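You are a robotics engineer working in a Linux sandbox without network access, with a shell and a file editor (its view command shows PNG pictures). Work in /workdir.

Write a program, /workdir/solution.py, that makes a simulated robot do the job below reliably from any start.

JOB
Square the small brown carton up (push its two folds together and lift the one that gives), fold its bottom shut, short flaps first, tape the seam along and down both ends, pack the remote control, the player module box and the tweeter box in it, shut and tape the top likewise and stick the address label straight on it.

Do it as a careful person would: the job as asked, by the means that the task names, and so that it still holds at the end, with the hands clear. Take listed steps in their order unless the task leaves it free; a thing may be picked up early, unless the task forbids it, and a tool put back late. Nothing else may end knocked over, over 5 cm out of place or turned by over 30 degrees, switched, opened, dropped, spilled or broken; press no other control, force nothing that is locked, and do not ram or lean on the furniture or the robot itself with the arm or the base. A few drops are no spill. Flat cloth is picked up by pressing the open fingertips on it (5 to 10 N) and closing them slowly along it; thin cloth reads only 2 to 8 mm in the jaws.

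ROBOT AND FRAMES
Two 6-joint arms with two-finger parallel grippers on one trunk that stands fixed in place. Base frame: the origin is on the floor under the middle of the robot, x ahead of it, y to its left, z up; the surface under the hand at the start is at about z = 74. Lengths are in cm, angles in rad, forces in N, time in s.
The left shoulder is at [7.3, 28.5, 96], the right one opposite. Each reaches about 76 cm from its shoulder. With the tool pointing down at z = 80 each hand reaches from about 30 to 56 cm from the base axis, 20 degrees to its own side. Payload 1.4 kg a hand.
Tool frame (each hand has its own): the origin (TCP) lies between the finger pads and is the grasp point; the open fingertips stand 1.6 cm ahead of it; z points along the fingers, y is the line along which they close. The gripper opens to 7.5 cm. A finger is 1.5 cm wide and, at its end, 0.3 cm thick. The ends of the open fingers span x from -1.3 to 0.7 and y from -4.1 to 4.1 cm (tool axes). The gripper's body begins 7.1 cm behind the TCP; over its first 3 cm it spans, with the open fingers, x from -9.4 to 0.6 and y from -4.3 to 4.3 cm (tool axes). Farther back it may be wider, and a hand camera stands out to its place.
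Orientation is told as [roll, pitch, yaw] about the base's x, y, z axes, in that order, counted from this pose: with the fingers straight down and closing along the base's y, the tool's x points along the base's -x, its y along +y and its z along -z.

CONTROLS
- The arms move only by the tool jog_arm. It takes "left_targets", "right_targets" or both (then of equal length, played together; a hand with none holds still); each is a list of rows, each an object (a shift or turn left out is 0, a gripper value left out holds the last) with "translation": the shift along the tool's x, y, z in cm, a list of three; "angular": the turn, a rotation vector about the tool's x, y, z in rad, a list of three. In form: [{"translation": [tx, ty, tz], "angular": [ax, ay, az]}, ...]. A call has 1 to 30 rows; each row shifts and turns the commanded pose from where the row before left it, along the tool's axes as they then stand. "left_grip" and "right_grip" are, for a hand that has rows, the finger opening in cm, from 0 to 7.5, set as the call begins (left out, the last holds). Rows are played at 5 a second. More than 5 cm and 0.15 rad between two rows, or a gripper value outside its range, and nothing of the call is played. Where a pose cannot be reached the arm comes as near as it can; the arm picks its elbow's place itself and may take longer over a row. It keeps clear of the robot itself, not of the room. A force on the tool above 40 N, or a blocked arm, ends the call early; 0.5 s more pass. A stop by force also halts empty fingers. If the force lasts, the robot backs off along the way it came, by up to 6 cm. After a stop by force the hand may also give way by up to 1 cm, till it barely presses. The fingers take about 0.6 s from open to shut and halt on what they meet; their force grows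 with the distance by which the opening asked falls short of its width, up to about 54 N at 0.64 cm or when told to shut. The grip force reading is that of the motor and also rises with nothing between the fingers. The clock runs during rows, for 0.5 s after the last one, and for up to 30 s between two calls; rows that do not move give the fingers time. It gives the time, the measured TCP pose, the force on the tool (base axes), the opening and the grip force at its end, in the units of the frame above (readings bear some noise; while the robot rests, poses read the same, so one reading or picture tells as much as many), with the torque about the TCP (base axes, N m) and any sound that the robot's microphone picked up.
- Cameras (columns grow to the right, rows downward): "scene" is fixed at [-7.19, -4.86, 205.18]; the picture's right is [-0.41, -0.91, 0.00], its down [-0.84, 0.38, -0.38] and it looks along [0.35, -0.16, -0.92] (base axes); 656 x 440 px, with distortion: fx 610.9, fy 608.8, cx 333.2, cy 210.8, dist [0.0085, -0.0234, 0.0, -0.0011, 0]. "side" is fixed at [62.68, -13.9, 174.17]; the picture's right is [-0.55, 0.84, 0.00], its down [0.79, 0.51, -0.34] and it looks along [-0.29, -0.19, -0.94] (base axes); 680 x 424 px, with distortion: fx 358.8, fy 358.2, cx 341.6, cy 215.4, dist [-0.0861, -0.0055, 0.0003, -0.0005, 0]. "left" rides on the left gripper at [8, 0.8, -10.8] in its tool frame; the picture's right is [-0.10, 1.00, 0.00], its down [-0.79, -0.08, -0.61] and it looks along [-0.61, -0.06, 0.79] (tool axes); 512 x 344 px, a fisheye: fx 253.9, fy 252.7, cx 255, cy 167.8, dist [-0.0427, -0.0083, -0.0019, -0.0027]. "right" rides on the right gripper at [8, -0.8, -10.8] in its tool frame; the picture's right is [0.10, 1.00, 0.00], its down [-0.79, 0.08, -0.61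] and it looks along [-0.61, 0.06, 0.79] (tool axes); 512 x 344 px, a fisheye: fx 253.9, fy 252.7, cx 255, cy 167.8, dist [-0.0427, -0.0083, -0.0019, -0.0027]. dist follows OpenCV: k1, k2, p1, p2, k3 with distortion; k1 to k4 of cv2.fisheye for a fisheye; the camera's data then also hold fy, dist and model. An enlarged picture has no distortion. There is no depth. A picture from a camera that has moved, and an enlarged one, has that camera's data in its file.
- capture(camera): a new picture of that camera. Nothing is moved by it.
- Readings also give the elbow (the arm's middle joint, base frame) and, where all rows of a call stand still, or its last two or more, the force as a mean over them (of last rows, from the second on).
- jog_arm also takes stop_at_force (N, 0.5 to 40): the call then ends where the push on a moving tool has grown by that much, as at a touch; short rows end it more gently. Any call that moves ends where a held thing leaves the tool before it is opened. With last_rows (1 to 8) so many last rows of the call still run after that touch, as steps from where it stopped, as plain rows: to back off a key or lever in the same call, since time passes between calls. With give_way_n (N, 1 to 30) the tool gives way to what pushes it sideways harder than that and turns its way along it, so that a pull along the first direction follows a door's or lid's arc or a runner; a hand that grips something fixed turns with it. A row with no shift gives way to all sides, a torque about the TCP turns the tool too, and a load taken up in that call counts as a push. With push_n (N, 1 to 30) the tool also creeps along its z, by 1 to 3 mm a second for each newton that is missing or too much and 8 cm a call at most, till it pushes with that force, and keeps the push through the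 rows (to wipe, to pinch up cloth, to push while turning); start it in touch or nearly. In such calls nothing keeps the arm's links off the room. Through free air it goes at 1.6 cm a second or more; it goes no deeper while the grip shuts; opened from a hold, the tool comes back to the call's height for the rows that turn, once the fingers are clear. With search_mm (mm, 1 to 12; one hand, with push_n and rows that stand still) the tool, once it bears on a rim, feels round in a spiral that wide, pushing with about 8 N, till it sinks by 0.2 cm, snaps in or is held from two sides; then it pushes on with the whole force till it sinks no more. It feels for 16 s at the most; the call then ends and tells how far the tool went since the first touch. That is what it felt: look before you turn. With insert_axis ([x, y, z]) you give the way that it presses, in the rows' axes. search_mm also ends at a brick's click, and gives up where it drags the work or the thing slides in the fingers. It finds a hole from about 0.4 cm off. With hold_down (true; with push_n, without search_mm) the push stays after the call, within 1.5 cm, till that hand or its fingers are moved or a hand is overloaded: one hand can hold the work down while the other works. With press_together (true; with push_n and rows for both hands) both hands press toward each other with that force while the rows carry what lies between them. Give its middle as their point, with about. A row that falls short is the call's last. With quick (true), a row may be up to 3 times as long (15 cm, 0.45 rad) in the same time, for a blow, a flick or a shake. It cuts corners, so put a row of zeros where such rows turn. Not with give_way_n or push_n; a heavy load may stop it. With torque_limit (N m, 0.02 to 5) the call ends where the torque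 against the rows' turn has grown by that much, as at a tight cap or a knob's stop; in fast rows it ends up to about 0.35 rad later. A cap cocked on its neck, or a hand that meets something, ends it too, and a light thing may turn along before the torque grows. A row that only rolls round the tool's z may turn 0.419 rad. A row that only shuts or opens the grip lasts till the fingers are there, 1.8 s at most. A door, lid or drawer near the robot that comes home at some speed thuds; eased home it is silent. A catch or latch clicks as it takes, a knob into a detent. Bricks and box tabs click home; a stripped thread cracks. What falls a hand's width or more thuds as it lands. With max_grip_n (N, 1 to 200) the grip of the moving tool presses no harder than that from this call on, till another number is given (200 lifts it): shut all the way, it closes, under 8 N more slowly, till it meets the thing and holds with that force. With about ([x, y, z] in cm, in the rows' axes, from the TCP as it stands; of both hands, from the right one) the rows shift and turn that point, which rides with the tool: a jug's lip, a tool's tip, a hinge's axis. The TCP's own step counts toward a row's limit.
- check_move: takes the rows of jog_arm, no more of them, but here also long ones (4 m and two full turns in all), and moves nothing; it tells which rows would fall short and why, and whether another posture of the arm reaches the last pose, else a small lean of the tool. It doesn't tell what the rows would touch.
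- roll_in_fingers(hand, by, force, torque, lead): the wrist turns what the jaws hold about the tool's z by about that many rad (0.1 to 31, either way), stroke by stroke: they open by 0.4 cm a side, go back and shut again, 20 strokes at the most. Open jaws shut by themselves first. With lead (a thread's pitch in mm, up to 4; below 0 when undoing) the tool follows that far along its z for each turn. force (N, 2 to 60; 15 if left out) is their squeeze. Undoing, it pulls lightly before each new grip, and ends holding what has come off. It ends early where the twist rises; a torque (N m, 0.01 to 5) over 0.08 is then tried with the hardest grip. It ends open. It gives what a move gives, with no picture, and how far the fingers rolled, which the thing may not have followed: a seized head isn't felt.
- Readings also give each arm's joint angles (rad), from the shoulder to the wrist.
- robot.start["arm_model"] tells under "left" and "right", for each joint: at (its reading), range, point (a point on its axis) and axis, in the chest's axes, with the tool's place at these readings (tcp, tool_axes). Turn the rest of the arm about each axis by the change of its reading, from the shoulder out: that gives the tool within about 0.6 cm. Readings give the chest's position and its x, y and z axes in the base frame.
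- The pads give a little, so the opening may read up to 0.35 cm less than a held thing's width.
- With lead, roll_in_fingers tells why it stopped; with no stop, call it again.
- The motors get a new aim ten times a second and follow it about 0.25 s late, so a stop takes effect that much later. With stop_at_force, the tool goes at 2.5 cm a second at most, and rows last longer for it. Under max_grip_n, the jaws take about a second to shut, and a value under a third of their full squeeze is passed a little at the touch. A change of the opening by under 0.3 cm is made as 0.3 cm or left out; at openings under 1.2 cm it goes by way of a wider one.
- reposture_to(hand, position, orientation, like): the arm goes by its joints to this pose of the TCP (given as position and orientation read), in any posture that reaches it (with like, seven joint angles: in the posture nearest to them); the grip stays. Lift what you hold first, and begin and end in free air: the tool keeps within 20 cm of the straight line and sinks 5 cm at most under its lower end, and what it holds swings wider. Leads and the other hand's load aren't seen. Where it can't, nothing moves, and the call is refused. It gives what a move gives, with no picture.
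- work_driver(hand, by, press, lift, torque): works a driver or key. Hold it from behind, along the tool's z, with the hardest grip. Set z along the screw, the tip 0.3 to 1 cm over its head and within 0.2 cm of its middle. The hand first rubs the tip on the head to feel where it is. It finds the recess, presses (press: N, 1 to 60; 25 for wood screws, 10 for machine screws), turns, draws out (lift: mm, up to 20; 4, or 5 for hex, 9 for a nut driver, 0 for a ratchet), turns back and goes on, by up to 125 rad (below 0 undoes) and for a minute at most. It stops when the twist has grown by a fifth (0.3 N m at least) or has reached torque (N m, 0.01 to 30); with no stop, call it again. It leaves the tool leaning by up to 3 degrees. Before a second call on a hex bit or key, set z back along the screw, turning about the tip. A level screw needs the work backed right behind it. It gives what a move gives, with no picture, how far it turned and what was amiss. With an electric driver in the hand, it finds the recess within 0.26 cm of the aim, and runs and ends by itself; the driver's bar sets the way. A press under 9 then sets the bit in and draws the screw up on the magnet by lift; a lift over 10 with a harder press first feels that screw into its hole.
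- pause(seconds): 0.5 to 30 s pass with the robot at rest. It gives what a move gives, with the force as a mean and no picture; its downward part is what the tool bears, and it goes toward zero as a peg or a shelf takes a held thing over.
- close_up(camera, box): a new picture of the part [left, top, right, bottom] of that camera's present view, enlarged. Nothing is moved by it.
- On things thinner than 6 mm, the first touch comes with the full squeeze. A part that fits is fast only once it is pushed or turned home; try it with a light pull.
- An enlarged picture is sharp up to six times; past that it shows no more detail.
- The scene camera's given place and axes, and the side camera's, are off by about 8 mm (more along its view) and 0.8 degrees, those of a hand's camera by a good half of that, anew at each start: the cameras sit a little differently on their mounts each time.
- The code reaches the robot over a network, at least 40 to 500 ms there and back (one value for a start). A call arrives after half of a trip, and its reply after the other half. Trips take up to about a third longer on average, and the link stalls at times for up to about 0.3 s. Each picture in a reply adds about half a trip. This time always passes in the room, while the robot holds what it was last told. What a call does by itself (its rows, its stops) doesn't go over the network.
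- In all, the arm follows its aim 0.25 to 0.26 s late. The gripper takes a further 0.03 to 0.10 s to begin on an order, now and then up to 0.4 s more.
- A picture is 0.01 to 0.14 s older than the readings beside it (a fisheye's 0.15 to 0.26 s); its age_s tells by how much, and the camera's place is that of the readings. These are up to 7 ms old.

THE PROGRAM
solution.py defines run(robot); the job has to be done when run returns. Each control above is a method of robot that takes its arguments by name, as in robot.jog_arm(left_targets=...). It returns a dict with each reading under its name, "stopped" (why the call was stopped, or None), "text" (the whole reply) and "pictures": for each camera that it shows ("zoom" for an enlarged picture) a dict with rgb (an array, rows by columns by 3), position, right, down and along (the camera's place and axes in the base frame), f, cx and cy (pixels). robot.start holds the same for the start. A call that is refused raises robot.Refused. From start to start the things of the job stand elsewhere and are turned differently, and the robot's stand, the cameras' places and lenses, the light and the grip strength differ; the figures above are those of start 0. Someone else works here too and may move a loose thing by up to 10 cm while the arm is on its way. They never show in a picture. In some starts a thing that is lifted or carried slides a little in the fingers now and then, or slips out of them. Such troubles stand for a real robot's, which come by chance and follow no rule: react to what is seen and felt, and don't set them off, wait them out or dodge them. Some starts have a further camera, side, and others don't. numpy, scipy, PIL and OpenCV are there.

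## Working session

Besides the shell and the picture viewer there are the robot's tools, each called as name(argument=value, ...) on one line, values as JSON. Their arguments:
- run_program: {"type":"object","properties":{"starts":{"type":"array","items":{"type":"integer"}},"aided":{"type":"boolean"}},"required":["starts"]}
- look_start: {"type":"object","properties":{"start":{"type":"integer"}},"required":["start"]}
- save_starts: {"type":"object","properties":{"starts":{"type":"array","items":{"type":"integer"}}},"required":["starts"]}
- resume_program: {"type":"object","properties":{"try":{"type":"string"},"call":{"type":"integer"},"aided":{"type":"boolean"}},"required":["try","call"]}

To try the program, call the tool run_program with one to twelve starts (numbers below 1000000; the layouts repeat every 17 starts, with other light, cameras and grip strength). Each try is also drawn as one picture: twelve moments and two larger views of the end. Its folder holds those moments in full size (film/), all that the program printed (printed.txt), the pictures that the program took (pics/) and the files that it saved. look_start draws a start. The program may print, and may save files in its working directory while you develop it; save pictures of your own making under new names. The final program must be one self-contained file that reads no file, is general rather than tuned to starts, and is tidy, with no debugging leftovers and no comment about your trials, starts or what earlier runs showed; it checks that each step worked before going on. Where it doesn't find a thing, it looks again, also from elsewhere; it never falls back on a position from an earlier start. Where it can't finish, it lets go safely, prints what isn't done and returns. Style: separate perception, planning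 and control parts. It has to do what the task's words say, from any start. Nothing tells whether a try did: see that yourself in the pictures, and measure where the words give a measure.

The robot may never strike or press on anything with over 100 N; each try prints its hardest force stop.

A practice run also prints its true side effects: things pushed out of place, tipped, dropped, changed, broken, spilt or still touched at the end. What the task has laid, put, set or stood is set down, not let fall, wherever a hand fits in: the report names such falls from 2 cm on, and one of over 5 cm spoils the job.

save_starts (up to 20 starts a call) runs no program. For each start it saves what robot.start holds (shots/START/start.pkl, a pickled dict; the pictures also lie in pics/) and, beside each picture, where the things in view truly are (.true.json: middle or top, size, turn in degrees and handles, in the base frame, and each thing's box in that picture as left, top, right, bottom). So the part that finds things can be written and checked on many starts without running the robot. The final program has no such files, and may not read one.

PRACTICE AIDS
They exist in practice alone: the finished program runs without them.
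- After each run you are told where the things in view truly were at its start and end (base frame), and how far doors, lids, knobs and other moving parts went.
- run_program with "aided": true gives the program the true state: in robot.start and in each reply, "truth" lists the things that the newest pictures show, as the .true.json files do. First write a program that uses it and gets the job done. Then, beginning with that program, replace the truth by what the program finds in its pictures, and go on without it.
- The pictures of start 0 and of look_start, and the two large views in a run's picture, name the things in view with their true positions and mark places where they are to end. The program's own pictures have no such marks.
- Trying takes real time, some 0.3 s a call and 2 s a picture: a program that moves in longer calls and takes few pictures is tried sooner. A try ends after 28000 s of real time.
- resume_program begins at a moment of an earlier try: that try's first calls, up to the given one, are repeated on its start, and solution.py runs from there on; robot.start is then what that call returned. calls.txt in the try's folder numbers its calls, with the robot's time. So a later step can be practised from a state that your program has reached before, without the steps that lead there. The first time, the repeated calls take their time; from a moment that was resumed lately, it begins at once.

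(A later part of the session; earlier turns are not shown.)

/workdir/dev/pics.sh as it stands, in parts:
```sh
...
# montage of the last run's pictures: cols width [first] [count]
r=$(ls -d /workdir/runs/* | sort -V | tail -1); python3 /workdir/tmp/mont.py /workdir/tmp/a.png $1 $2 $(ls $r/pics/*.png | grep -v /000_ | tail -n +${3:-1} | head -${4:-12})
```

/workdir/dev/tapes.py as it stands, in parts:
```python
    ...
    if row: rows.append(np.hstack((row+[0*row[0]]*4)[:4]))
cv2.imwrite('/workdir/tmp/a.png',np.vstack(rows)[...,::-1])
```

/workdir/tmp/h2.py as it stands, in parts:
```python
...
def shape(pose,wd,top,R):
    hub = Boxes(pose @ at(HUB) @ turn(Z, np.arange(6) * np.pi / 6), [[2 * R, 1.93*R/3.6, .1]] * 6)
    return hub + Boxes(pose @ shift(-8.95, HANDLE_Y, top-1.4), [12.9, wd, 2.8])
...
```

```bash
cd /workdir && cat src/c5_things.py; sed -n 120,190p runs/079_start103/calls.txt | tr '\n' ';' | sed 's/ s / /g'
```

```text
# =============================================================================
# Perception: recognising the things
# =============================================================================

def gun_shape(pose):
    """The red parts of the gun: its hub and its handle."""
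    hub = Boxes(pose @ at(HUB) @ turn(Z, np.arange(6) * np.pi / 6), [[2 * HUB_RADIUS, 1.9, .1]] * 6)
    return hub + Boxes(pose @ shift(-8.95, HANDLE_Y, -.55), [12.9, HANDLE_WIDTH, 2.8])


def screens(name, foot):
    """The parts of a thing that hide its coloured ones: the roll and the side plate of a fallen gun."""
    if name != GUN or rest_of(name, foot) == HUB_UP:
        return Boxes()
    return Boxes(foot @ GUN_LYING @ at([[3.7, .8, -.3], [2, -.6, -2.7]]), [[9, 9, 4.6], [14, 6, .2]])


# For each thing: its pattern in each way of resting, its colour, and its boxes of that colour as a function of its place.
LOOKS = {'leaflet': ([LEAFLET_PATTERN], 'white', lambda foot: standing(foot @ turn(X, -LEAFLET_LEAN), LEAFLET)),
         GUN: (list(map(gun_pattern, range(4))), 'red', lambda foot: gun_shape(foot @ GUN_LYING)),
         'label': ([LABEL_PATTERN], 'white', lambda foot: standing(foot @ shift(z=LABEL_Z), LABEL)),
         **{name: ([goods_pattern(colour, *sides) for sides in (size, size[[0, 2, 1]])], colour, partial(standing, size=size))
            for name, (size, colour) in GOODS.items()}}
NEARBY, ANYWHERE = 14., np.inf


def find_table(world, pictures):
    """Find the table with the walls along it, and roughly the leaflet that stands at its back."""
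    world.table, world.depth = Overview(pictures).table()
    along, deep, _ = np.moveaxis(apply(inverse(world.table), MAP), -1, 0)
    place, score = Overview(pictures).match(LEAFLET_PATTERN, heading(world.table) + span(-.25, .25, .05),
                                            (deep > 25) & (deep < 56) & (along > 20))
    if score > .15:
        world.places['leaflet'] = on_table(*place)
        world.table, world.depth = Overview(pictures, bulk('leaflet', world.places['leaflet'])).table()


def find_clutter(world, pictures):
    """Boxes over whatever else lies on the table."""
    obstacles = world.obstacles()
    odd = (Overview(pictures, obstacles).evidence('brown', 1) < -.4) & (world.inset(MAP) > 4) & ((obstacles + TRUNK).gap(MAP) > 8)
    cells = [(MAP[rows, columns][0, 0], MAP[rows, columns][-1, -1])
             for rows, columns in ndimage.find_objects(ndimage.label(ndimage.binary_opening(odd, np.ones((2, 2))))[0])]
    return Boxes([at((low + high) / 2 + 2 * Z) for low, high in cells], [high - low + [2, 2, 4] for low, high in cells])


def search(world, name, patterns, yaws, pictures, within):
    """The number of the pattern that fits best within a distance of a thing's last place, and its place there or None."""
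    obstacles = world.obstacles(name)
    overview, allowed = Overview(pictures, obstacles), (world.inset(MAP) > 1) & (obstacles.gap(MAP + Z) > (-2 if name == GUN else .3))
    if within < ANYWHERE:
        allowed &= norm((MAP - origin(world.place(name)))[..., :2]) < within
    places, scores = zip(*(overview.match(pattern, yaws, allowed) for pattern in patterns))
    return np.argmax(scores), on_table(*places[np.argmax(scores)]) if max(scores) > {'carton': .2, GUN: .45}.get(name, .33) else None


def recognise(world, name, pictures, calibration, within=0.):
    """Find a thing at its last place or within a distance of that, and note where it is. Tells whether it was found."""
    if name == 'carton':
        carton, estimate = find_carton(world, [world.carton], pictures, calibration)
        if within == ANYWHERE or within and estimate.support < .4:
            carton, estimate = find_carton(world, [world.carton], pictures, calibration, within)
        if estimate.support > .35:
            world.carton, calibration.errors = carton, estimate.errors
        return estimate.support > .35
    support, obstacles = .35, world.obstacles(name)
    for guess, doubt in guesses(world, name, pictures, within):
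        place, estimate = fit_thing(world, name, guess, doubt, pictures, calibration)
        if estimate.support > support and (name not in GOODS or obstacles.gap(bulk(name, place).rim_points()).min() > -1.2):
            found, support = (place, estimate.errors), estimate.support + .1
        if support > .65:
            break
    if support > .35:
        world.places[name], calibration.errors = found
        world.lost.discard(name)
    return support > .35


def guesses(world, name, pictures, within):
    """Where a thing may be, each with the doubt about it. One that has been lost sight of may also have tumbled."""
    last, lost = world.places.get(name, np.eye(4)), name in world.lost
    if name in world.places and not lost:
        yield last, 1.3
    if within:
        rests = range(len(RESTS[name])) if lost else [rest_of(name, last)]
        yaws = heading(last) + (np.arange(-12, 12) if name in GOODS else np.arange(48)) * np.pi / 24
        number, place = search(world, name, [LOOKS[name][0][rest] for rest in rests], yaws, pictures, within)
        if place is not None:
            yield place @ RESTS[name][rests[number]], 2


def fit_thing(world, name, guess, doubt, pictures, calibration):
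    """A thing's place as its outline in the pictures shows it, near a guess, and the estimate of that."""
    (_, colour, shape), rest = LOOKS[name], RESTS[name][rest_of(name, guess)]
    prior = Estimate.guess(calibration, planar(footing(name, guess)), [doubt, doubt, doubt / 9])
    estimate = fit(Model(lambda *place: shape(on_table(*place) @ rest), colour), pictures, prior, world.obstacles(name) + screens(name, guess))
    return on_table(*estimate.values) @ rest, estimate


def find_carton(world, states, pictures, calibration, within=0.):
    """The best fit to the pictures among these states of the carton, at their places or within a distance of its last one."""
    def best(fits):
        return max(fits, key=lambda found: found[1].support)

    def from_afar(carton):
        return fit_carton(world, fit_carton(world, carton, pictures, calibration, 3)[0], pictures, calibration)

    if not within:
        near = best(fit_carton(world, state, pictures, calibration) for state in states)
        return near if near[1].support > .48 else best([near, *map(from_afar, states)])
    trials = list(states)
    for state in states:
        flat = state.shear < .2
        yaws = state.yaw + (span(-1.2, 1.2, .05) if flat else span(-.7, .7, .1))
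        guess = search(world, 'carton', [carton_pattern(state)], yaws, pictures, within)[1]
        if guess is not None:
            trials += [replace(state.placed(guess), yaw=yaw) for yaw in [heading(guess), *([] if flat else state.yaw + span(-.35, .35, .35))]]
    return best(map(from_afar, trials))


def fit_carton(world, carton, pictures, calibration, doubt=1.3):
    """The carton as the pictures show it, near what is expected, and the estimate of its place, shear and flaps."""
    def varied(x, y, yaw, shear, *flaps):
        return replace(carton, x=x, y=y, yaw=yaw, shear=shear, flaps=flaps)

    flat = carton.shear < .1
    doubts = [doubt, doubt, doubt / 14, .005 if flat else .02 if max(carton.flaps) > 1.4 else .1]
    doubts += [.003 if flat else .015 + .12 * abs(np.sin(2 * angle)) for angle in carton.flaps]
    prior = Estimate.guess(calibration, [*planar(carton.foot), carton.shear, *carton.flaps], doubts)
    estimate = fit(Model(lambda *values: varied(*values).boxes(), 'card', 0 if flat else .3), pictures, prior, world.obstacles('carton'))
    return varied(*estimate.values), estimate


def tape_at(spots, carton, pictures):
    """At which of these poses on the carton there is tape. It is redder than the card beside it."""
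    def contrast(picture, spot):
        strips = [apply(spot, vec(*grid([-.5, 0, .5], np.outer([-1, 1], aside).ravel()), .1)) for aside in ([.7, 1.3], [3.4, 4])]
        shown = [picture.shows(points, carton.boxes()) for points in strips]
        if min(map(sum, shown)) < 6 or unit(apply(inverse(spot), origin(picture.pose)))[2] < .2:
            return 0
        middle, beside = (pick(picture.colours, picture.project(points[some])) @ [1, -2, 0] for points, some in zip(strips, shown))
        return np.median(middle) - np.median(beside)

    return [max(contrast(picture, spot) for picture in pictures) > .055 for spot in spots]


def shows_tape(carton, pictures):
    """Whether tape runs up the right end wall and along the seam past its middle."""
    wall = carton.top @ shift(LENGTH / 2 + CARD) @ turn(Y, QUARTER)
    return all(tape_at([*wall @ shift([3.9, 1.6]), *carton.top @ shift([8.8, 5.9, 3, 0])], carton, pictures))


def read_flaps(world, pictures):
    """The carton with its upper flaps at the angles that the pictures bear out best; if in doubt, the expected ones."""
    carton, obstacles, angles = world.carton, world.obstacles('carton'), QUARTER - span(0, 1.9, .1)

    def evidence(boxes):
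        outlines = [Outline(picture, Model(None, 'card', 1.), boxes, obstacles) for picture in pictures]
        return sum(((strengths * np.exp(-offsets ** 2 / 12)).max(1) - .25).sum()
                   for offsets, strengths in (outline.edges(6) for outline in outlines if len(outline.pixels) > 4))

    shut = carton.folded(dict(enumerate(SHUT)))
    if carton.is_shut and sum(tape_at(shut.top @ shift(span(-8.8, 8.8, 2.9)), shut, pictures)) > 1:
        return shut
    for flap in (NEAR, FAR, RIGHT_END, LEFT_END):
        trials = np.r_[carton.flaps[flap], angles]
        scores = [evidence(carton.folded({flap: angle}).boxes()) for angle in trials] - 2 * (trials != trials[0])
        carton = carton.folded({flap: trials[np.argmax(scores - np.minimum(30 * abs(trials - trials[0]), 12))]})
    return carton


def shows_packed(carton, name, pictures):
    """Whether a good part of a thing's colour shows inside the open carton."""
    points = apply(carton.foot, patch(LENGTH - 1, WIDTH - 1, 3 * Z))
    return any(likeness(pick(picture.colours, picture.project(points[picture.shows(points, carton.boxes())])), GOODS[name][1]).sum() > 36
               for picture in pictures)


def fit_label(world, expected, droop, pictures, calibration):
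    """The label's pose near an expected one, or None. It hangs down from its free end by about this droop, which is left out."""
    def varied(along, across, yaw, up=0., roll=0., pitch=0.):
        return expected @ shift(-LABEL_HOLD, 0, up) @ turn(Z, yaw) @ turn(X, roll) @ turn(Y, pitch) @ shift(LABEL_HOLD + along, across)

    for picture in pictures:
        picture.loads = {}
    prior = Estimate.guess(calibration, [0, 0, 0, 0, 0, droop], [1.2, 1.2, .1, *(.01 + droop * vec(.8, .2, .15))])
    estimate = fit(Model(lambda *values: standing(varied(*values), LABEL), 'white'), pictures, prior, world.obstacles('carton', 'label'))
    return varied(*estimate.values[:3]) if estimate.support > .35 else None


def calibrate(world, calibration, pictures):
    """Learn the errors of arms and cameras from many views of the flat carton. Tells whether enough of them agree."""
    model = Model(lambda x, y, yaw: Carton(x, y, yaw, shear=FLAT).boxes(), 'card')
    obstacles, agreeing = world.obstacles('carton'), []
    prior = estimate = Estimate.guess(calibration, planar(world.carton.foot), [2, 2, .1])
    for picture in pictures:
        better = fit(model, [picture], estimate, obstacles)
        if better.support > .4:
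            estimate = better
            agreeing.append(picture)
    if any(sum(picture.camera == hand for picture in agreeing) < .7 * sum(picture.camera == hand for picture in pictures) for hand in HANDS):
        return False
    estimate = fit(model, agreeing, prior, obstacles, estimate.mean)
    calibration.errors = calibration.surveyed = estimate.errors
    calibration.certainty = leading(estimate.certainty, ERRORS)
    world.carton = Carton(*estimate.values, shear=FLAT)
    return True


def as_felt(name, place, tool, width):
    """A thing's place, in the way of resting that fits its width between the jaws."""
    if name in GOODS:
        for resting in (place, *footing(name, place) @ RESTS[name]):
            if abs(GOODS[name][0][np.argmax(abs(rotate(inverse(resting) @ tool, Y)))] - width) < .8:
                return resting
    return place


def fit_held(name, held, picture, calibration):
    """Where a thing has slid to between the jaws, as the pose of its foot in the tool's frame."""
    tool = Calibration(calibration.surveyed).arm(picture.camera).pose(picture.joints[picture.camera])
    _, colour, shape = LOOKS[name]

    def slid(x, z, angle):
        return shift(x, 0, z) @ turn(Y, angle) @ held

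    picture.loads = {}
    near, far = (fit(Model(lambda *slip: shape(tool @ slid(*slip)), colour), [picture], Estimate.guess(calibration, np.zeros(3), doubt))
                 for doubt in ([.4, .4, .06], [2, 2.5, .2]))
    best = far if far.support > near.support + .15 else near
    return slid(*best.values) if best.support > .4 else held


def fit_carried(world, name, expected, pictures, calibration):
    """Where cameras in the room see a thing in a hand, near its pose by the arm's readings."""
    def moved(*motion):
        return at(origin(expected)) @ twist(np.array(motion)) @ attitude(expected)

    _, colour, shape = LOOKS[name]
    for picture in pictures:
        picture.loads = {}
    estimate = fit(Model(lambda *motion: shape(moved(*motion)), colour), pictures,
                   Estimate.guess(calibration, np.zeros(6), [1, 1, .5, .015, .015, .015]), world.obstacles())
    return moved(*estimate.values) if estimate.support > .4 else expected
120 200.4 close_up;121 202.7 jog_arm;122 203.2 capture;123 203.4 capture;124 203.8 close_up;125 204.1 close_up;126 205.7 jog_arm;127 207.8 jog_arm;128 209.7 jog_arm;129 211.8 jog_arm;130 218.5 jog_arm;131 218.9 capture;132 219.2 capture;133 219.5 close_up;134 219.8 close_up;135 221.0 capture;136 221.3 capture;137 229.4 jog_arm;138 229.8 capture;139 230.1 capture;140 230.4 close_up;141 230.7 close_up;142 232.5 jog_arm;143 237.0 jog_arm;144 243.1 jog_arm;145 244.6 jog_arm;146 246.9 jog_arm;147 248.3 jog_arm;148 249.8 jog_arm;149 250.3 capture;150 250.6 capture;151 250.8 close_up;152 251.2 close_up;153 258.1 capture;154 258.5 capture;155 259.1 capture;156 259.4 capture;157 259.7 close_up;158 260.0 close_up;159 284.1 capture;160 284.4 close_up;161 284.7 close_up;162 287.0 jog_arm;163 289.6 jog_arm;164 290.2 capture;165 290.5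 capture;166 290.8 close_up;167 291.1 close_up;168 296.1 jog_arm;169 299.7 jog_arm;170 302.8 jog_arm;171 304.2 jog_arm;172 305.3 jog_arm;173 305.8 capture;174 306.1 capture;175 306.4 close_up;176 306.6 close_up;177 315.2 jog_arm;178 315.6 capture;179 315.9 capture;180 316.2 capture;181 316.5 capture;182 323.0 jog_arm;183 323.9 jog_arm;184 324.8 jog_arm;185 326.3 jog_arm;186 326.7 capture;187 327.1 capture;188 327.7 capture;189 328.0 capture;190 328.3 close_up;
```

```bash
cd /workdir && ls runs/079_start103/pics | grep png | awk -F_ '$1>=172 && $1<=200' | tr '\n' ' '; cat runs/079_start103/pics/175_zoom.json; echo; cat runs/079_start103/pics/173_*.json; python3 - <<'EOF'
import glob,cv2,numpy as np
fs=[f for n in (164,165,166,167,173,174,175,176,178,179,180,181) for f in glob.glob(f'/workdir/runs/079_start103/pics/{n}_*.png')]
ims=[]
for f in fs:
    im=cv2.imread(f); s=min(380/im.shape[1],300/im.shape[0]); im=cv2.resize(im,None,fx=s,fy=s); c=np.zeros((300,380,3),np.uint8); c[:im.shape[0],:im.shape[1]]=im[:300,:380]
    cv2.putText(c,f.split('/')[-1],(3,14),0,.5,(0,255,255)); ims.append(c)
cv2.imwrite('/workdir/tmp/a.png',np.vstack([np.hstack(ims[i:i+4]) for i in range(0,12,4)]))
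EOF
```

```text
173_left.png 174_right.png 175_zoom.png 176_zoom.png 177_scene.png 178_side.png 179_left.png 180_right.png 181_zoom.png 182_zoom.png 183_left.png 185_zoom.png 186_zoom.png 189_left.png 190_right.png 191_zoom.png 192_zoom.png 199_left.png 200_right.png {"position": [51.53, -19.02, 178.85], "right": [-0.1681, 0.9858, 0.0], "down": [0.9744, 0.1662, -0.1513], "along": [-0.1491, -0.0254, -0.9885], "f": 831.2, "cx": 261.4, "cy": 192.6, "age_s": 0.131}
{"position": [45.52, 0.25, 107.25], "right": [0.9125, -0.0292, 0.408], "down": [-0.4087, -0.1037, 0.9068], "along": [0.0157, -0.9942, -0.1065], "f": 253.9, "cx": 255.0, "cy": 167.8, "fy": 252.7, "dist": [-0.0427, -0.0083, -0.0019, -0.0027], "model": "fisheye", "age_s": 0.181}Traceback (most recent call last):
  File "<stdin>", line 7, in <module>
    return _nx.concatenate(arrs, 1, dtype=dtype, casting=casting)
           ~~~~~~~~~~~~~~~^^^^^^^^^^^^^^^^^^^^^^^^^^^^^^^^^^^^^^^
ValueError: need at least one array to concatenate
```

View /workdir/tmp/a.png

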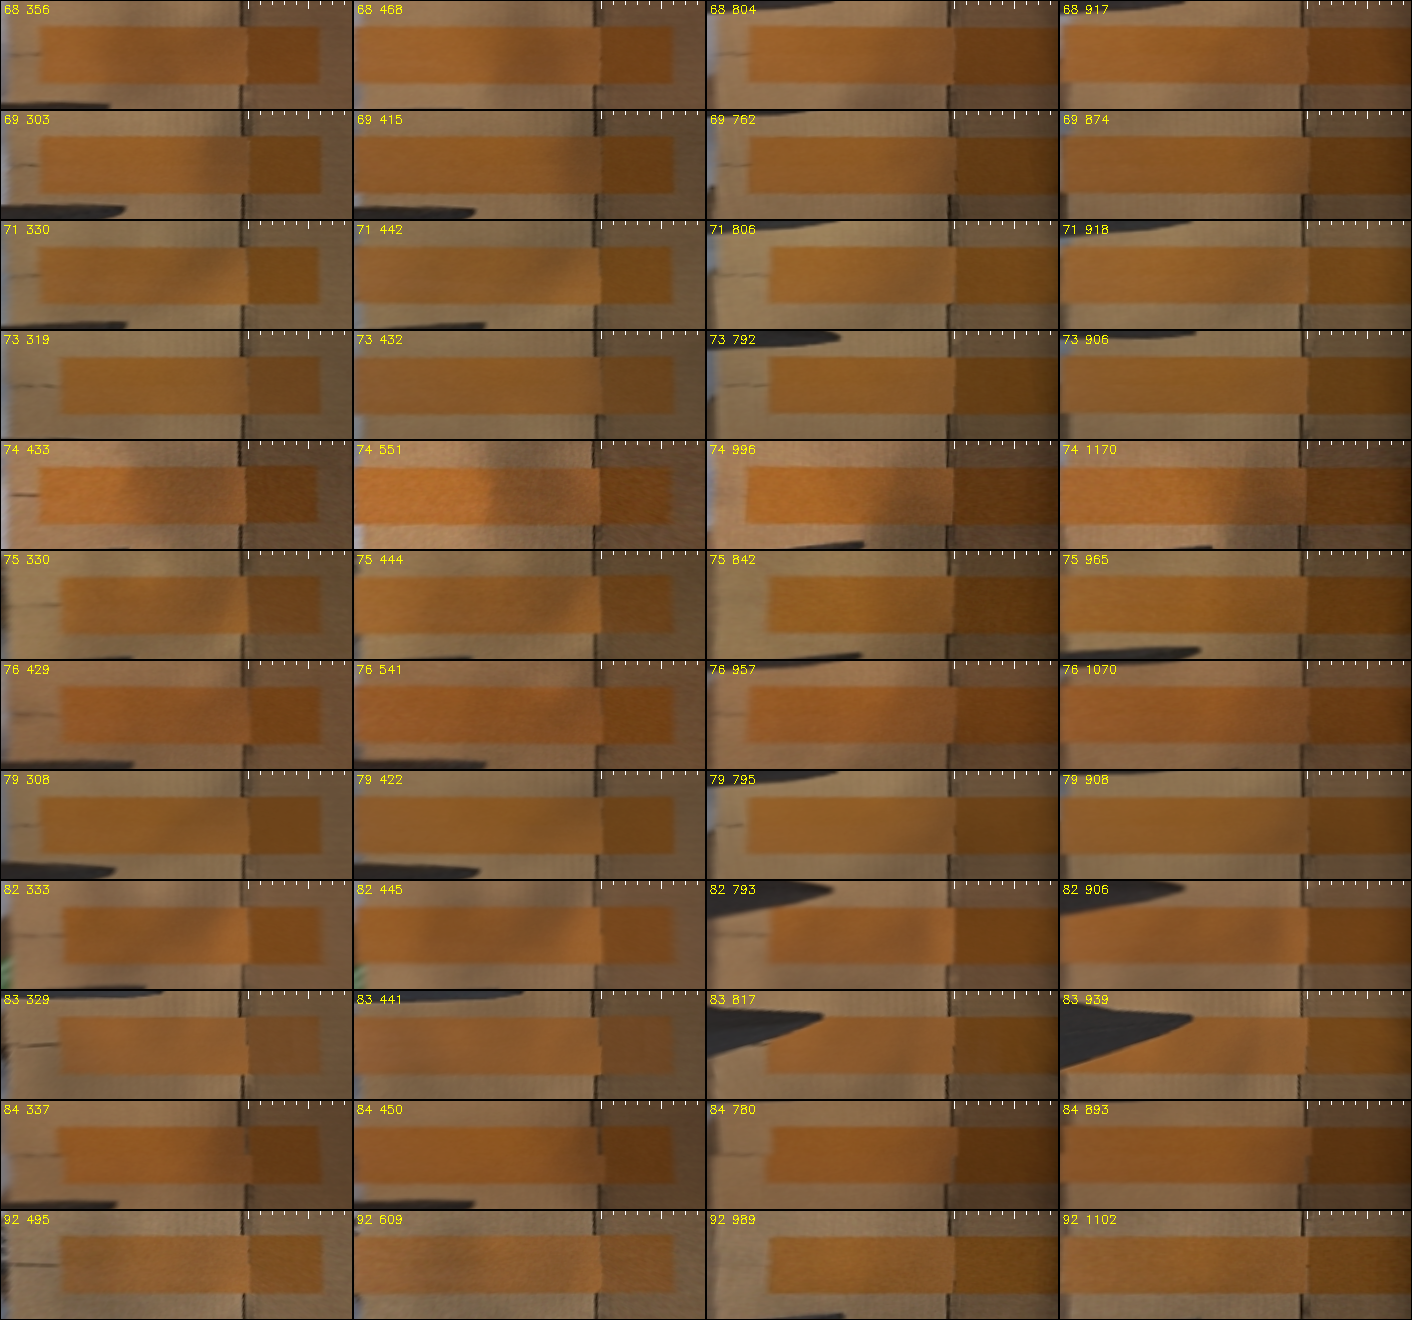

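```bash
cd /workdir && cat src/g3_carton.py
```

```text
# =============================================================================
# The job: squaring the carton up and turning it
# =============================================================================

FLAP_GRIP, CREASE_GRIP = 20, 30


def drag(work, stages):
    """Friction holds the hands back, so they go on by as much as they fall short."""
    work.play(stages, touch=.25, slide=.4)
    for hand in stages['slide']:
        displace(stages, hand, at(work.arms.miss(hand) * [-.8, -.8, 0]))
    work.arms.move({hand: aims[-1:] for hand, aims in stages['slide'].items()}, .4)
    work.play(stages, leave=.6)


def make_room(work):
    """Choose where to work, move aside the goods that lie there, and slide the flat carton into reach."""
    world = work.world
    work.spot, work.bed = work_spot(work.calibration, world)
    goal = squaring_spot(work.calibration, world, work.spot)
    zone, moved = squaring_zone(world.carton, goal) + work_zone(work.spot), []
    room = work.room(squeezing(world.carton.placed(goal)), 'carton', *GOODS)
    for attempt in range(10):
        crowding = in_the_way(world, zone, moved)
        apart, turned = distance(world.carton.foot, goal)
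        if crowding:
            moved.append(min(crowding, key=lambda name: norm(origin(world.places[name]) - SHOULDER[LEFT])))
            set_aside(work, moved[-1], zone)
            continue
        if apart < 2.5 and turned < .12 and (attempt > 6 or work.room(squeezing(world.carton), 'carton', *GOODS) > min(room - .6, .3)):
            return
        halfway = at(origin(blend(world.carton.foot, goal, .6))) @ attitude(world.carton.foot)
        stages = work.approach('carton', lambda carton: dragging(carton, goal), lambda carton: dragging(carton, halfway, [RIGHT]))
        work.review()
        if not in_the_way(world, zone, moved):
            drag(work, stages)
            world.carton = world.carton.placed(goal if LEFT in stages['slide'] else halfway)
            work.look('carton')
    raise Trouble('the flat carton does not come to its place')


def square_up(work):
    world = work.world

    def sheared(shear):
        return replace(world.carton, shear=shear).placed(lower_wall(world.carton) @ shift(WIDTH / 2 * np.cos(shear)))

    for attempt in range(10):
        if abs(world.carton.shear - QUARTER) < .06:
            return
        if world.carton.shear < .3:
            if work.room(squeezing(world.carton), 'carton', *GOODS) < -1:
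                make_room(work)
            stages = work.approach('carton', partial(squeezing, higher=(0, .12, -.12)[attempt % 3]))
            work.foresee(sheared(.5), sheared(FLAT))
            work.play(stages, lower=.25, pinch=.15, squeeze=.5)
            if attempt:
                work.play(stages, strain=.5)
            work.play(stages, lift=.25, leave=.4)
        else:
            stages = work.approach('carton', bending)
            work.foresee(sheared(1.5), sheared(1), world.carton)
            work.play(stages, lower=.5, push=.35, clear=.8, bend=.35)
            time.sleep(3)
            work.play(stages, leave=.35)
        work.judge()
    raise Trouble('the carton does not stay square')


def pinch_flaps(work, force, *hands):
    if not .15 < work.arms.shut(force, *hands) < 1:
        raise Trouble('the jaws miss a flap')


def raise_up(work):
    """Turn the lying carton by a quarter onto the work spot."""
    bring(work, raising_spot(work.calibration, work.world, work.spot))
    stages = work.approach('carton', *(partial(raising, goal=work.spot, hand=hand) for hand in HANDS))
    hand, = stages['reach']
    work.foresee(work.world.carton.rolled().placed(work.spot), work.world.carton)
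    work.play(stages, reach=.5)
    pinch_flaps(work, FLAP_GRIP, hand)
    work.play(stages, swing=.6)
    work.arms.grip({hand: 1.6})
    work.play(stages, settle=.3)
    work.arms.grip({hand: 4.5})
    work.play(stages, leave=.6)
    work.judge()


def lay_down(work):
    """Turn the upright carton by a quarter."""
    centre(work)
    stages = work.approach('carton', partial(tipping, goal=work.bed))
    lying = work.world.carton.rolled().placed(work.bed)
    work.foresee(lying, work.world.carton, lying.rolled().placed(work.bed @ shift(y=7)))
    work.play(stages, pinch=.3, swing=.5, lower=.3, leave=.4)
    work.judge()


def stand_up(work):
    """Turn the carton by quarters, its near side going up, until it stands with an open mouth on top."""
    world = work.world
    for _ in range(6):
        if not world.carton.upright:
            raise_up(work)
        elif world.carton.flaps[NEAR] > NEARLY_SHUT:
            lay_down(work)
        else:
            return
    raise Trouble('the carton does not stand up')


def true_up(work):
    """Make the upright tube square again, since handling lets it spring back."""
    world = work.world
    for _ in range(3):
        if work.room(truing(world.carton, work.spot), 'carton') < 0:
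            centre(work)
        stages = work.approach('carton', partial(truing, goal=work.spot))
        work.foresee(replace(world.carton, shear=QUARTER).placed(work.spot), world.carton)
        work.play(stages, lower=.6)
        pinch_flaps(work, FLAP_GRIP, *HANDS)
        work.play(stages, twist=.3)
        work.arms.grip(dict.fromkeys(HANDS, 3))
        work.play(stages, leave=.7)
        work.judge()
        if abs(world.carton.shear - QUARTER) < .07:
            return
    raise Trouble('the carton does not stand square')


def spread(work, flaps):
    """Straighten two opposite flaps, if one leans into the mouth."""
    world = work.world
    for _ in range(3):
        if max(world.carton.flaps[flap] for flap in flaps) > .15:
            stages = work.approach('carton', partial(spreading, flaps=flaps), partial(spreading, flaps=flaps[::-1]))
            work.foresee(world.carton.folded(dict.fromkeys(flaps, 0)), world.carton)
            work.play(stages, lower=.4)
            work.arms.push(stages['bend'], 2.5)
            work.play(stages, leave=.5)
            world.carton = read_flaps(world, work.judge())


def slide(work, goal, *plans, enough=1.):
    stages, carton = work.approach('carton', *plans, enough=enough), work.world.carton
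    work.foresee(*map(carton.placed, blend(carton.foot, goal, [1, .67, .33, 0])))
    work.play(stages, touch=.4, slide=.45, leave=.6)
    work.judge()


def bring(work, goal):
    """Slide the carton to a place, in as many strokes as it takes. Where its walls cannot be got at, it is dragged by its top."""
    for _ in range(4):
        carton = work.world.carton
        apart, turned = distance(carton.foot, goal)
        if apart < 2.5 and turned < .12:
            return
        way, room = swerving(carton, goal, work.world.obstacles('carton', *GOODS))
        plans = [partial(sliding, goal=way[end], quarters=quarters, via=way[1:end:2]) for end in (11, 7, 5, 3)
                 for quarters in ((0, 1, -1) if carton.upright and turned > .5 else (0,))]
        if (carton.is_shut or not carton.upright) and all(work.room(plan(carton), 'carton', *GOODS) < -.8 for plan in plans):
            plans += [partial(dragging, goal=way[end], hands=hands) for hands in (HANDS, [RIGHT], [LEFT]) for end in (9, 5)]
        slide(work, goal, *plans, enough=min(room - 1, 1))


def centre(work):
    bring(work, work.spot)


def turn_about(work):
    """Turn the shut carton end for end, in strokes."""
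    world = work.world
    for _ in range(8):
        turned = wrap(world.carton.yaw - heading(work.spot) - QUARTER) + QUARTER
        if turned >= np.pi - .3:
            world.carton = replace(world.carton, yaw=wrap(world.carton.yaw + np.pi))
            return
        goal, quarters = turning_stroke(work.calibration, world, work.spot, turned)
        slide(work, goal, partial(sliding, goal=goal, quarters=quarters))
    raise Trouble('the carton does not turn')
```

```bash
cd /workdir && cat > dev/pp.py <<'EOF'
import glob,cv2,numpy as np,sys
run,a,b=sys.argv[1],int(sys.argv[2]),int(sys.argv[3]); cols=int(sys.argv[4]) if len(sys.argv)>4 else 4; W=1400//cols; H=W*3//4
d=glob.glob(f'/workdir/runs/{run.replace("_","_start")}')[0]
fs=sorted([f for f in glob.glob(d+'/pics/*.png') if a<=int(f.split('/')[-1].split('_')[0])<=b],key=lambda f:int(f.split('/')[-1].split('_')[0]))
ims=[]
for f in fs:
    im=cv2.imread(f); s=min(W/im.shape[1],H/im.shape[0]); im=cv2.resize(im,None,fx=s,fy=s); c=np.zeros((H,W,3),np.uint8); c[:im.shape[0],:im.shape[1]]=im[:H,:W]
    cv2.putText(c,f.split('/')[-1],(3,14),0,.5,(0,255,255)); ims.append(c)
while len(ims)%cols: ims.append(ims[0]*0)
cv2.imwrite('/workdir/tmp/a.png',np.vstack([np.hstack(ims[i:i+cols]) for i in range(0,len(ims),cols)]))
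EOF
python3 dev/pp.py 079_103 189 214 5; cat dev/harness.py
```

```text
"""dev wrapper: logging, truth, checkpoints"""
import sys,pickle,time,os,traceback,builtins; sys.dont_write_bytecode=True
import sol; from sol import *
np.set_printoptions(precision=1,suppress=True,linewidth=250)
D=np.radians; DEG=np.degrees
class G: sounds=''; tube_n=-99; n=0; truth={}; fresh={}; work=None; step=''; clock=0; keep=True; out=None; verbose=False
def log(*a):
    s=' '.join(f'{x:.2f}' if isinstance(x,(float,np.floating)) else str(x) for x in a)
    s=' '.join(s.replace('[ ','[').replace('[ ','[').replace(' ]',']').replace('. ',' ').replace('.]',']').split())
    builtins.print(f'{G.n} {s}',file=G.out or open('log.txt','a'))
def walls():
    F=G.fresh
    if 'C right wall' in F and 'C left wall' in F: G.truth.update(F); G.tube_n=G.n
class Proxy:
    def __init__(s,robot): s.r=robot; s.start=robot.start; s.Refused=robot.Refused; s.note(robot.start)
    def __getstate__(s): return {'r':None}
    def note(s,r):
        G.clock=r.get('clock',G.clock)
        if r.get('truth'): G.fresh={t['name'].replace('small brown carton','C').strip():t for t in r.get('truth',[])}; G.truth.update({k:t for k,t in G.fresh.items() if k not in('C right wall','C left wall')}); walls()
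    def call(s,name,k):
        G.n+=1; r=getattr(s.r,name)(**k); s.note(r)
        extra=[l.split('(the readings')[0].replace('the arm would meet','meets').replace('stopped in row','stop') for l in r.get('text','').splitlines() if l.strip() and not l.startswith(('clock','left_','right_','chest','left joints','right joints','truth','truly','head pan','stops so far'))]
        extra=[l for l in extra if 'stops so far' not in l]
        if len(extra)==1 and extra[0].startswith('heard') and set(extra[0][7:].split(', '))<={'rip','snap'}: G.sounds+=''.join(w[0] for w in extra[0][7:].split(', '))+'.'; extra=[]
        if extra and name not in('capture','close_up'): log('TEXT',' / '.join(extra).replace(' hand out of reach, approached as far as the arm can','').replace('; the commanded pose is now the measured one','')[:130])
        if name=='jog_arm':
            a=G.work.arms; pickle.dump((G.n,G.step,dict(a.commands),dict(a.aims),{k:v for k,v in r.items() if k not in('pictures','text','truth')},list(a.loads),[h for h in HANDS if h+'_targets' in k]),open('hist.pkl','ab')); pickle.dump((G.n,G.fresh),open('truth.pkl','ab'))
        return r
    def jog_arm(s,**k): return s.call('jog_arm',k)
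    def capture(s,**k): return s.call('capture',k)
    def close_up(s,**k): return s.call('close_up',k)
    def check_move(s,**k): return s.call('check_move',k)
_pic=Eyes._picture
def _picture(self,camera,data):
    p=_pic(self,camera,data); p.n=G.n
    if G.keep:
        d=dict(data); d['rgb']=cv2.imencode('.png',data['rgb'])[1]
        pickle.dump(dict(n=G.n,step=G.step,camera=camera,data=d,readings={k:v for k,v in self.arms.readings.items() if k not in('pictures','text','truth')},loads=dict(p.loads),bent=p.joints,truth=dict(G.truth),fresh=list(G.fresh)),open('obs.pkl','ab'))
    return p
Eyes._picture=_picture
TN={'tape gun':('red tape gun',0,2),'label':('address label',90,1),'remote control':('remote control',90,1),'player module box':('player module box',0,1),'tweeter box':('tweeter box',0,.5)}
def angles():
    nm=lambda k:''.join('K' if w=='back' else w[0].upper() if i==0 else w[0] for i,w in enumerate(k.split()[1:3]))
    return ' '.join(f"{nm(k)}{t['now']:.0f}" for k,t in sorted(G.fresh.items()) if 'now' in t and k.startswith('C ') and abs(t['now'])>2.5 and abs(t['now']-90)>1.5 and 'back wall' not in k and 'left wall' not in k and not('wall' in k and abs(t['now']-91)<2))
def tube(T=None):
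    T=T or G.truth; c=lambda k:np.array(T['C '+k]['centre'])
    u=unit(c('right wall')-c('left wall')); w=-unit(np.array(T['C right wall']['axis'])); n=unit(np.cross(u,w)); P=at((c('right wall')+c('left wall'))/2); P[:3,:3]=np.column_stack([np.cross(w,n),w,n]); return P
def safe(default):
    def deco(f):
        def g(*a,**k):
            try: return f(*a,**k)
            except Exception as e: log('DEVERR',f.__name__,repr(e)[:60]); return default
        return g
    return deco
@safe(np.zeros(3))
def off(world,name,place=None):
    P=world.place(name) if place is None else place
    if name=='carton' and G.n-G.tube_n<4: T=tube(); c,a,per=origin(T),heading(T),1
    elif name in TN and TN[name][0] in G.truth: t=G.truth[TN[name][0]]; c,a,per=np.array(t['centre']),D(t['yaw']+TN[name][1]),TN[name][2]
    else: return np.zeros(3)
    return np.r_[(origin(P)-c)[:2],DEG(wrap(heading(P)-a,per*np.pi))]
_rec=sol.recognise; _fc=sol.find_carton
def _recognise(world,name,pictures,cal,within=0):
    old=world.places.get(name); lost=name in world.lost; ok=_rec(world,name,pictures,cal,within)
    if name!='carton':
        e=off(world,name) if ok else None; moved=ok and old is not None and distance(old,world.places[name])[0]>2.5; rev=sys._getframe(2).f_code.co_name=='review'
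        if (not ok and within and not rev) or (ok and (norm(e[:2])>(1.5 if rev else .8) or abs(e[2])>(12 if rev else 5) or G.verbose or moved or lost)): log('see',name[:5],'r'*rev+'L'*lost+'*'*(within>99)+(f' moved{distance(old,world.places[name])[0]:.0f}' if moved else '')+(f' rest{rest_of(name,world.places[name])}' if ok and lost else ''),e)
    return ok
def _find_carton(world,states,pictures,cal,anywhere=False):
    c,e=_fc(world,states,pictures,cal,anywhere); o=off(world,'carton',c.foot)
    if G.keep: pickle.dump((G.n,G.step,[getattr(p,'n',0) for p in pictures],states[0],anywhere,world,cal,c,e.support,o),open('fits.pkl','ab'))
    if G.judging is not None: G.judging.append(round(float(e.support),2))
    elif e.support<.43 or norm(o[:2])>.7 or abs(o[2])>2.5 or G.verbose: log('fit','*'*bool(anywhere),''.join(p.camera[:2] for p in pictures),e.support,o,f'sh{DEG(c.shear):.0f}',*([DEG(c.flaps[:4]).round()] if max(c.flaps[:4])>.1 else []))
    return c,e
sol.recognise=_recognise; sol.find_carton=_find_carton
@safe(None)
def report(name,hands=HANDS):
    a=G.work.arms; R=attitude(G.work.world.carton.foot)
    if G.tube_n==G.n: T=tube(); s=[origin(T)-TABLE_Z*Z,f'y{DEG(heading(T)):.0f} r{DEG(np.arctan2(-T[2,1],T[2,2])):.0f}']
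    else: s=[]
    log(name,*s,angles(),*[x for h in hands for x in (h[0],rotate(inverse(R),apply(a.pose(h),TIP)-apply(a.aims[h].pose,TIP)))])
class Stage(dict): pass
_chosen=sol.chosen; _move=Arms.move
def chosen_(ways,numbers):
    out={}
    for name,st in _chosen(ways,numbers).items():
        out[name]=st
        for aims in st.values():
            for a in aims: a.name=name
    return out
def displace_(stages,hand,motion):
    if norm(origin(motion@stages['ready'][hand][0].pose)-origin(stages['ready'][hand][0].pose))>.9: log('displace',origin(motion@stages['ready'][hand][0].pose)-origin(stages['ready'][hand][0].pose),DEG(heading(motion)))
    for name,ways in stages.items():
        ways[hand]=[replace(a,pose=motion@a.pose) for a in ways[hand]]
        for a in ways[hand]: a.name=name
sol.displace=displace_
def move_(self,ways,*a,**k):
    name=getattr(next(iter(ways.values()))[-1],'name','') if 'grips' not in k else 'grip'
    n=max(map(len,ways.values()))
    if G.pushing: name='push%.1f'%norm(list(ways.values())[-1][-1].wrench[:3])
    if n>1 and G.step+'.'+name in G.split:
        for i in range(n-1): _move(self,{h:w[min(i,len(w)-1):][:1] for h,w in ways.items()},*a,**k); report(' .',ways)
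        ways={h:w[-1:] for h,w in ways.items()}
    try: return _move(self,ways,*a,**k)
    finally:
        if name and (name in G.show or 'all' in G.show or G.step in G.show): report(name,ways)
        if getattr(G,'abort',0) and not getattr(G,'dry',0) and G.tube_n==G.n and G.step.startswith('seal') and name in('press','fold','roll','climb','ease','finish'):
            o=off(G.work.world,'carton')
            if norm(o[:2])>5 or abs(o[2])>20: raise RuntimeError('dev abort')
        if name and (name in G.snap or G.step+'.'+name in G.snap): G.work.watch('carton')
sol.chosen=chosen_; Arms.move=move_; G.show=G.snap=G.split=()
_push=Arms.push
def push_(self,ways,force):
    G.pushing=True
    try: return _push(self,ways,force)
    finally: G.pushing=False
Arms.push=push_; G.pushing=False
def mark(name):
    w=G.work; r=w.arms.readings; w.arms.readings={k:v for k,v in r.items() if k!='pictures'}
    pickle.dump((G.n,w,G.truth),open(f'state_{name}.pkl','wb')); log(f'== {name} t={G.clock:.0f} cpu={time.process_time():.0f}')
def begin(robot,frm=None):
    p=Proxy(robot)
    if frm:
        G.n,w,t=pickle.load(open(f'/workdir/runs/{frm[0]}/state_{frm[1]}.pkl','rb')); G.truth={**t,**G.truth}; w.arms.robot=w.eyes.robot=p
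        w.calibration.__dict__.setdefault('surveyed',w.calibration.errors); w.__dict__.setdefault('gun_home',w.world.places[GUN]); w.__dict__.setdefault('outcomes',[]); w.world.__dict__.setdefault('lost',set()); w.__dict__.setdefault('gun_stand',w.world.places[GUN]); w.__dict__.setdefault('immovable',set()); w.__dict__.setdefault('bed',None if w.spot is None else w.spot@shift(y=3))
        if getattr(G,'dry',0): robot.T=dict(w.arms.commands); robot.r.update(w.arms.readings); robot.r.pop('truth',0); robot.r['text']=''
    else: w=Work(p)
    G.work=w; G.robot=p; return w
NAMES='survey room square up1 seal1 about1 seal2 up2 pack1 pack2 pack3 seal3 about2 seal4 label clear'.split()
def steps(a='survey',b='clear'): return [(n,f) for n,(_,f) in list(zip(NAMES,sol.STEPS))[NAMES.index(a):NAMES.index(b)+1]]
def where(e): return ' '.join(f'{f.name}:{f.lineno}' for f in [f for f in traceback.extract_tb(e.__traceback__) if 'harness' not in f.filename][-6:])
def go(robot,steps,frm=None):
    try:
        w=begin(robot,frm)
        for name,f in steps:
            G.step=name; mark(name)
            if name=='survey': f=sol.survey
            def g(w):
                try: f(w)
                except Trouble as e:
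                    log('TROUBLE',str(e)[:18 if 'stopped' in str(e) else 60],where(e).split(' play')[0]); G.troubles+=1
                    if G.troubles>G.patience: raise RuntimeError('dev patience')
                    raise
            if persist(w,g): raise RuntimeError('gave up')
            if not getattr(G,'dry',0) and name not in('survey','room','clear','gun') and (G.sounds or 'done' in G.show): report('done '+G.sounds,()); G.sounds=''
        mark('end')
    except Exception as e:
        log('FAIL',type(e).__name__,str(e)[:150],where(e))
        mark('fail')
G.troubles=0; G.patience=3
_fh=sol.fit_held
def _fit_held(name,held,p,cal):
    r=_fh(name,held,p,cal); d=r@inverse(held); t=G.fresh.get(TN[name][0])
    e=origin(G.work.arms.pose(p.camera)@r@(GUN_LYING if name==GUN else shift(z=GOODS[name][0][2]/2)))-t['centre'] if t else np.zeros(3)
    if G.keep: pickle.dump((G.n,name,held,cal,r),open('held.pkl','ab'))
    if 'held' in G.show or norm(origin(d))>.7 or norm(rotation_vector(d))>.07 or norm(e)>.9: log('held',name[:4],origin(d)[::2],DEG(rotation_vector(d))[1].round(),e)
    return r
sol.fit_held=_fit_held
_shut0=Arms.shut
def shut_(self,force,*o):
    r=_shut0(self,force,*o)
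    if 'width' in G.show: log('width',*[self.opening(h) for h in o],*[self.readings.get(h+'_grip_force') for h in o])
    return r
Arms.shut=shut_
G.judging=None; _judge=Work.judge
def judge_(self):
    G.judging=j=[]; k=len(self.outcomes) or 1
    try: return _judge(self)
    finally:
        G.judging=None; e=off(self.world,'carton')
        if j and (len(j)>1 or max(j)<.47 or norm(e[:2])>.7 or abs(e[2])>2.5 or 'judge' in G.show): log('judge',*j,e)
Work.judge=judge_
from data import true_carton
np.set_printoptions(precision=1,suppress=True,linewidth=250)
_rf=sol.read_flaps
def rf_(world,pictures):
    c=_rf(world,pictures)
    t=safe(c)(true_carton)(G.fresh,c.yaw) if G.n-G.tube_n<1 else c
    if 'flaps' in G.show or max(abs(np.minimum(c.flaps[:4],1.57)-np.minimum(t.flaps[:4],1.57)))>.25 or max(abs(np.subtract(c.flaps,world.carton.flaps)))>.25: log('flaps',DEG(c.flaps[:4]).round(),'true',DEG(t.flaps[:4]).round())
    return c
sol.read_flaps=rf_
def spy(name):
    f=getattr(sol,name)
    def g(*a):
        r=f(*a); pickle.dump((G.n,name,[x for x in a[:-1]],[p.n for p in a[-1]],[p.pose for p in a[-1]],G.work.calibration,r),open('checks.pkl','ab'))
        if name in G.show: log(name,r)
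        return r
    setattr(sol,name,g)
spy('shows_tape'); spy('shows_packed')
_bp=sol.best_place; _choose=sol.choose
def choose_(cal,ways,o,others=None):
    r=_choose(cal,ways,o,others); G.room=r[1]; return r
sol.choose=choose_; _goto=Work.go_to
def goto_(self,ways,numbers,busy=False):
    r=_choose(self.calibration,ways,self.world.obstacles(G.thing),self.arms.balls(OTHER[next(iter(ways))]) if busy else None)[1]
    if r<G.tight: log('tight',G.step,G.thing[:5],list(next(iter(ways.values())).stages)[-2],r,explain(self,ways,G.thing,busy))
    return _goto(self,ways,numbers,busy)
Work.go_to=goto_; G.tight=.4; _appr=Work.approach
def appr_(self,name,*a,**k): G.thing=name; return _appr(self,name,*a,**k)
Work.approach=appr_; _sid=sol.siding
def sid_(cal,w,name,*a):
    t=time.process_time(); h,g=_sid(cal,w,name,*a); log('siding',name[:4],h[0],origin(w.places[name])[:2].round(),origin(g)[:2].round(),'%.0fs'%(time.process_time()-t)); return h,g
sol.siding=sid_
def auto(robot,last='clear'):
    """from the start, or from the checkpoint that matches robot.start"""
    import glob,re
    t=robot.start.get('clock',0)
    if t<1: return go(robot,steps('survey',last))
    for f in sorted(glob.glob('/workdir/runs/*/log.txt'))[::-1][:150]:
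        for n,name,tt in re.findall(r'^(\d+) == (\w+) t=(\d+)',open(f).read(),re.M):
            if abs(t-int(tt))<6 and name in NAMES:
                run=f.split('/')[-2]; r=pickle.load(open(f'/workdir/runs/{run}/state_{name}.pkl','rb'))[1].arms.readings
                if all(norm(np.subtract(r[h+'_position'],robot.start[h+'_position']))<.5 for h in HANDS): return go(robot,steps(name,last),frm=(run,name))
    log('FAIL no checkpoint',t)
def explain(w,ways,thing,busy=True):
    o=w.world.obstacles(thing); others=w.arms.balls(OTHER[next(iter(ways))]) if busy and len(ways)==1 else None
    n,room=_choose(w.calibration,ways,o,others); out=[]
    for h,k in n.items():
        W=ways[h]; arm=w.calibration.arm(h); q,r=arm.solve(W.poses[k]); B=arm.balls(q,W.opening,W.load,(1+FLEX)*deflection(h,q,W.wrenches[k]))
        names=[s for s,a in W.stages.items() for _ in a]
        for what,g in (('reach',r[:,None]),('self',clearances(B,Boxes(),None,W.slack)),('obst',clearances(B,o,None,W.slack)),('avoid',clearances(B,Boxes(),None,W.slack,W.avoid)),('other',clearances(B,Boxes(),others,W.slack))):
            if g.min()<room+.05: i,j=peak(-g); out.append(f'{h[0]}:{what}:{names[i]}{i}@{j}'+(f'/{ball_gaps(others,B[i,j:j+1]).argmin()}:{ball_gaps(others,B[i,j:j+1]).min():.1f}' if what=='other' else '')); break
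    return ' '.join(out) or 'pair/swept'
_fcar=sol.fit_carried
def fcar_(world,name,exp,pictures,cal):
    r=_fcar(world,name,exp,pictures,cal); t=G.fresh.get(TN[name][0]); I=inverse(world.carton.foot)
    a=rotate(I,origin(r)-origin(exp))[1]; b=rotate(I,t['centre']-origin(exp@GUN_LYING))[1] if t else 0
    if max(abs(a),abs(b))>.6: log('lineup',a,'true',b)
    return r
sol.fit_carried=fcar_
```

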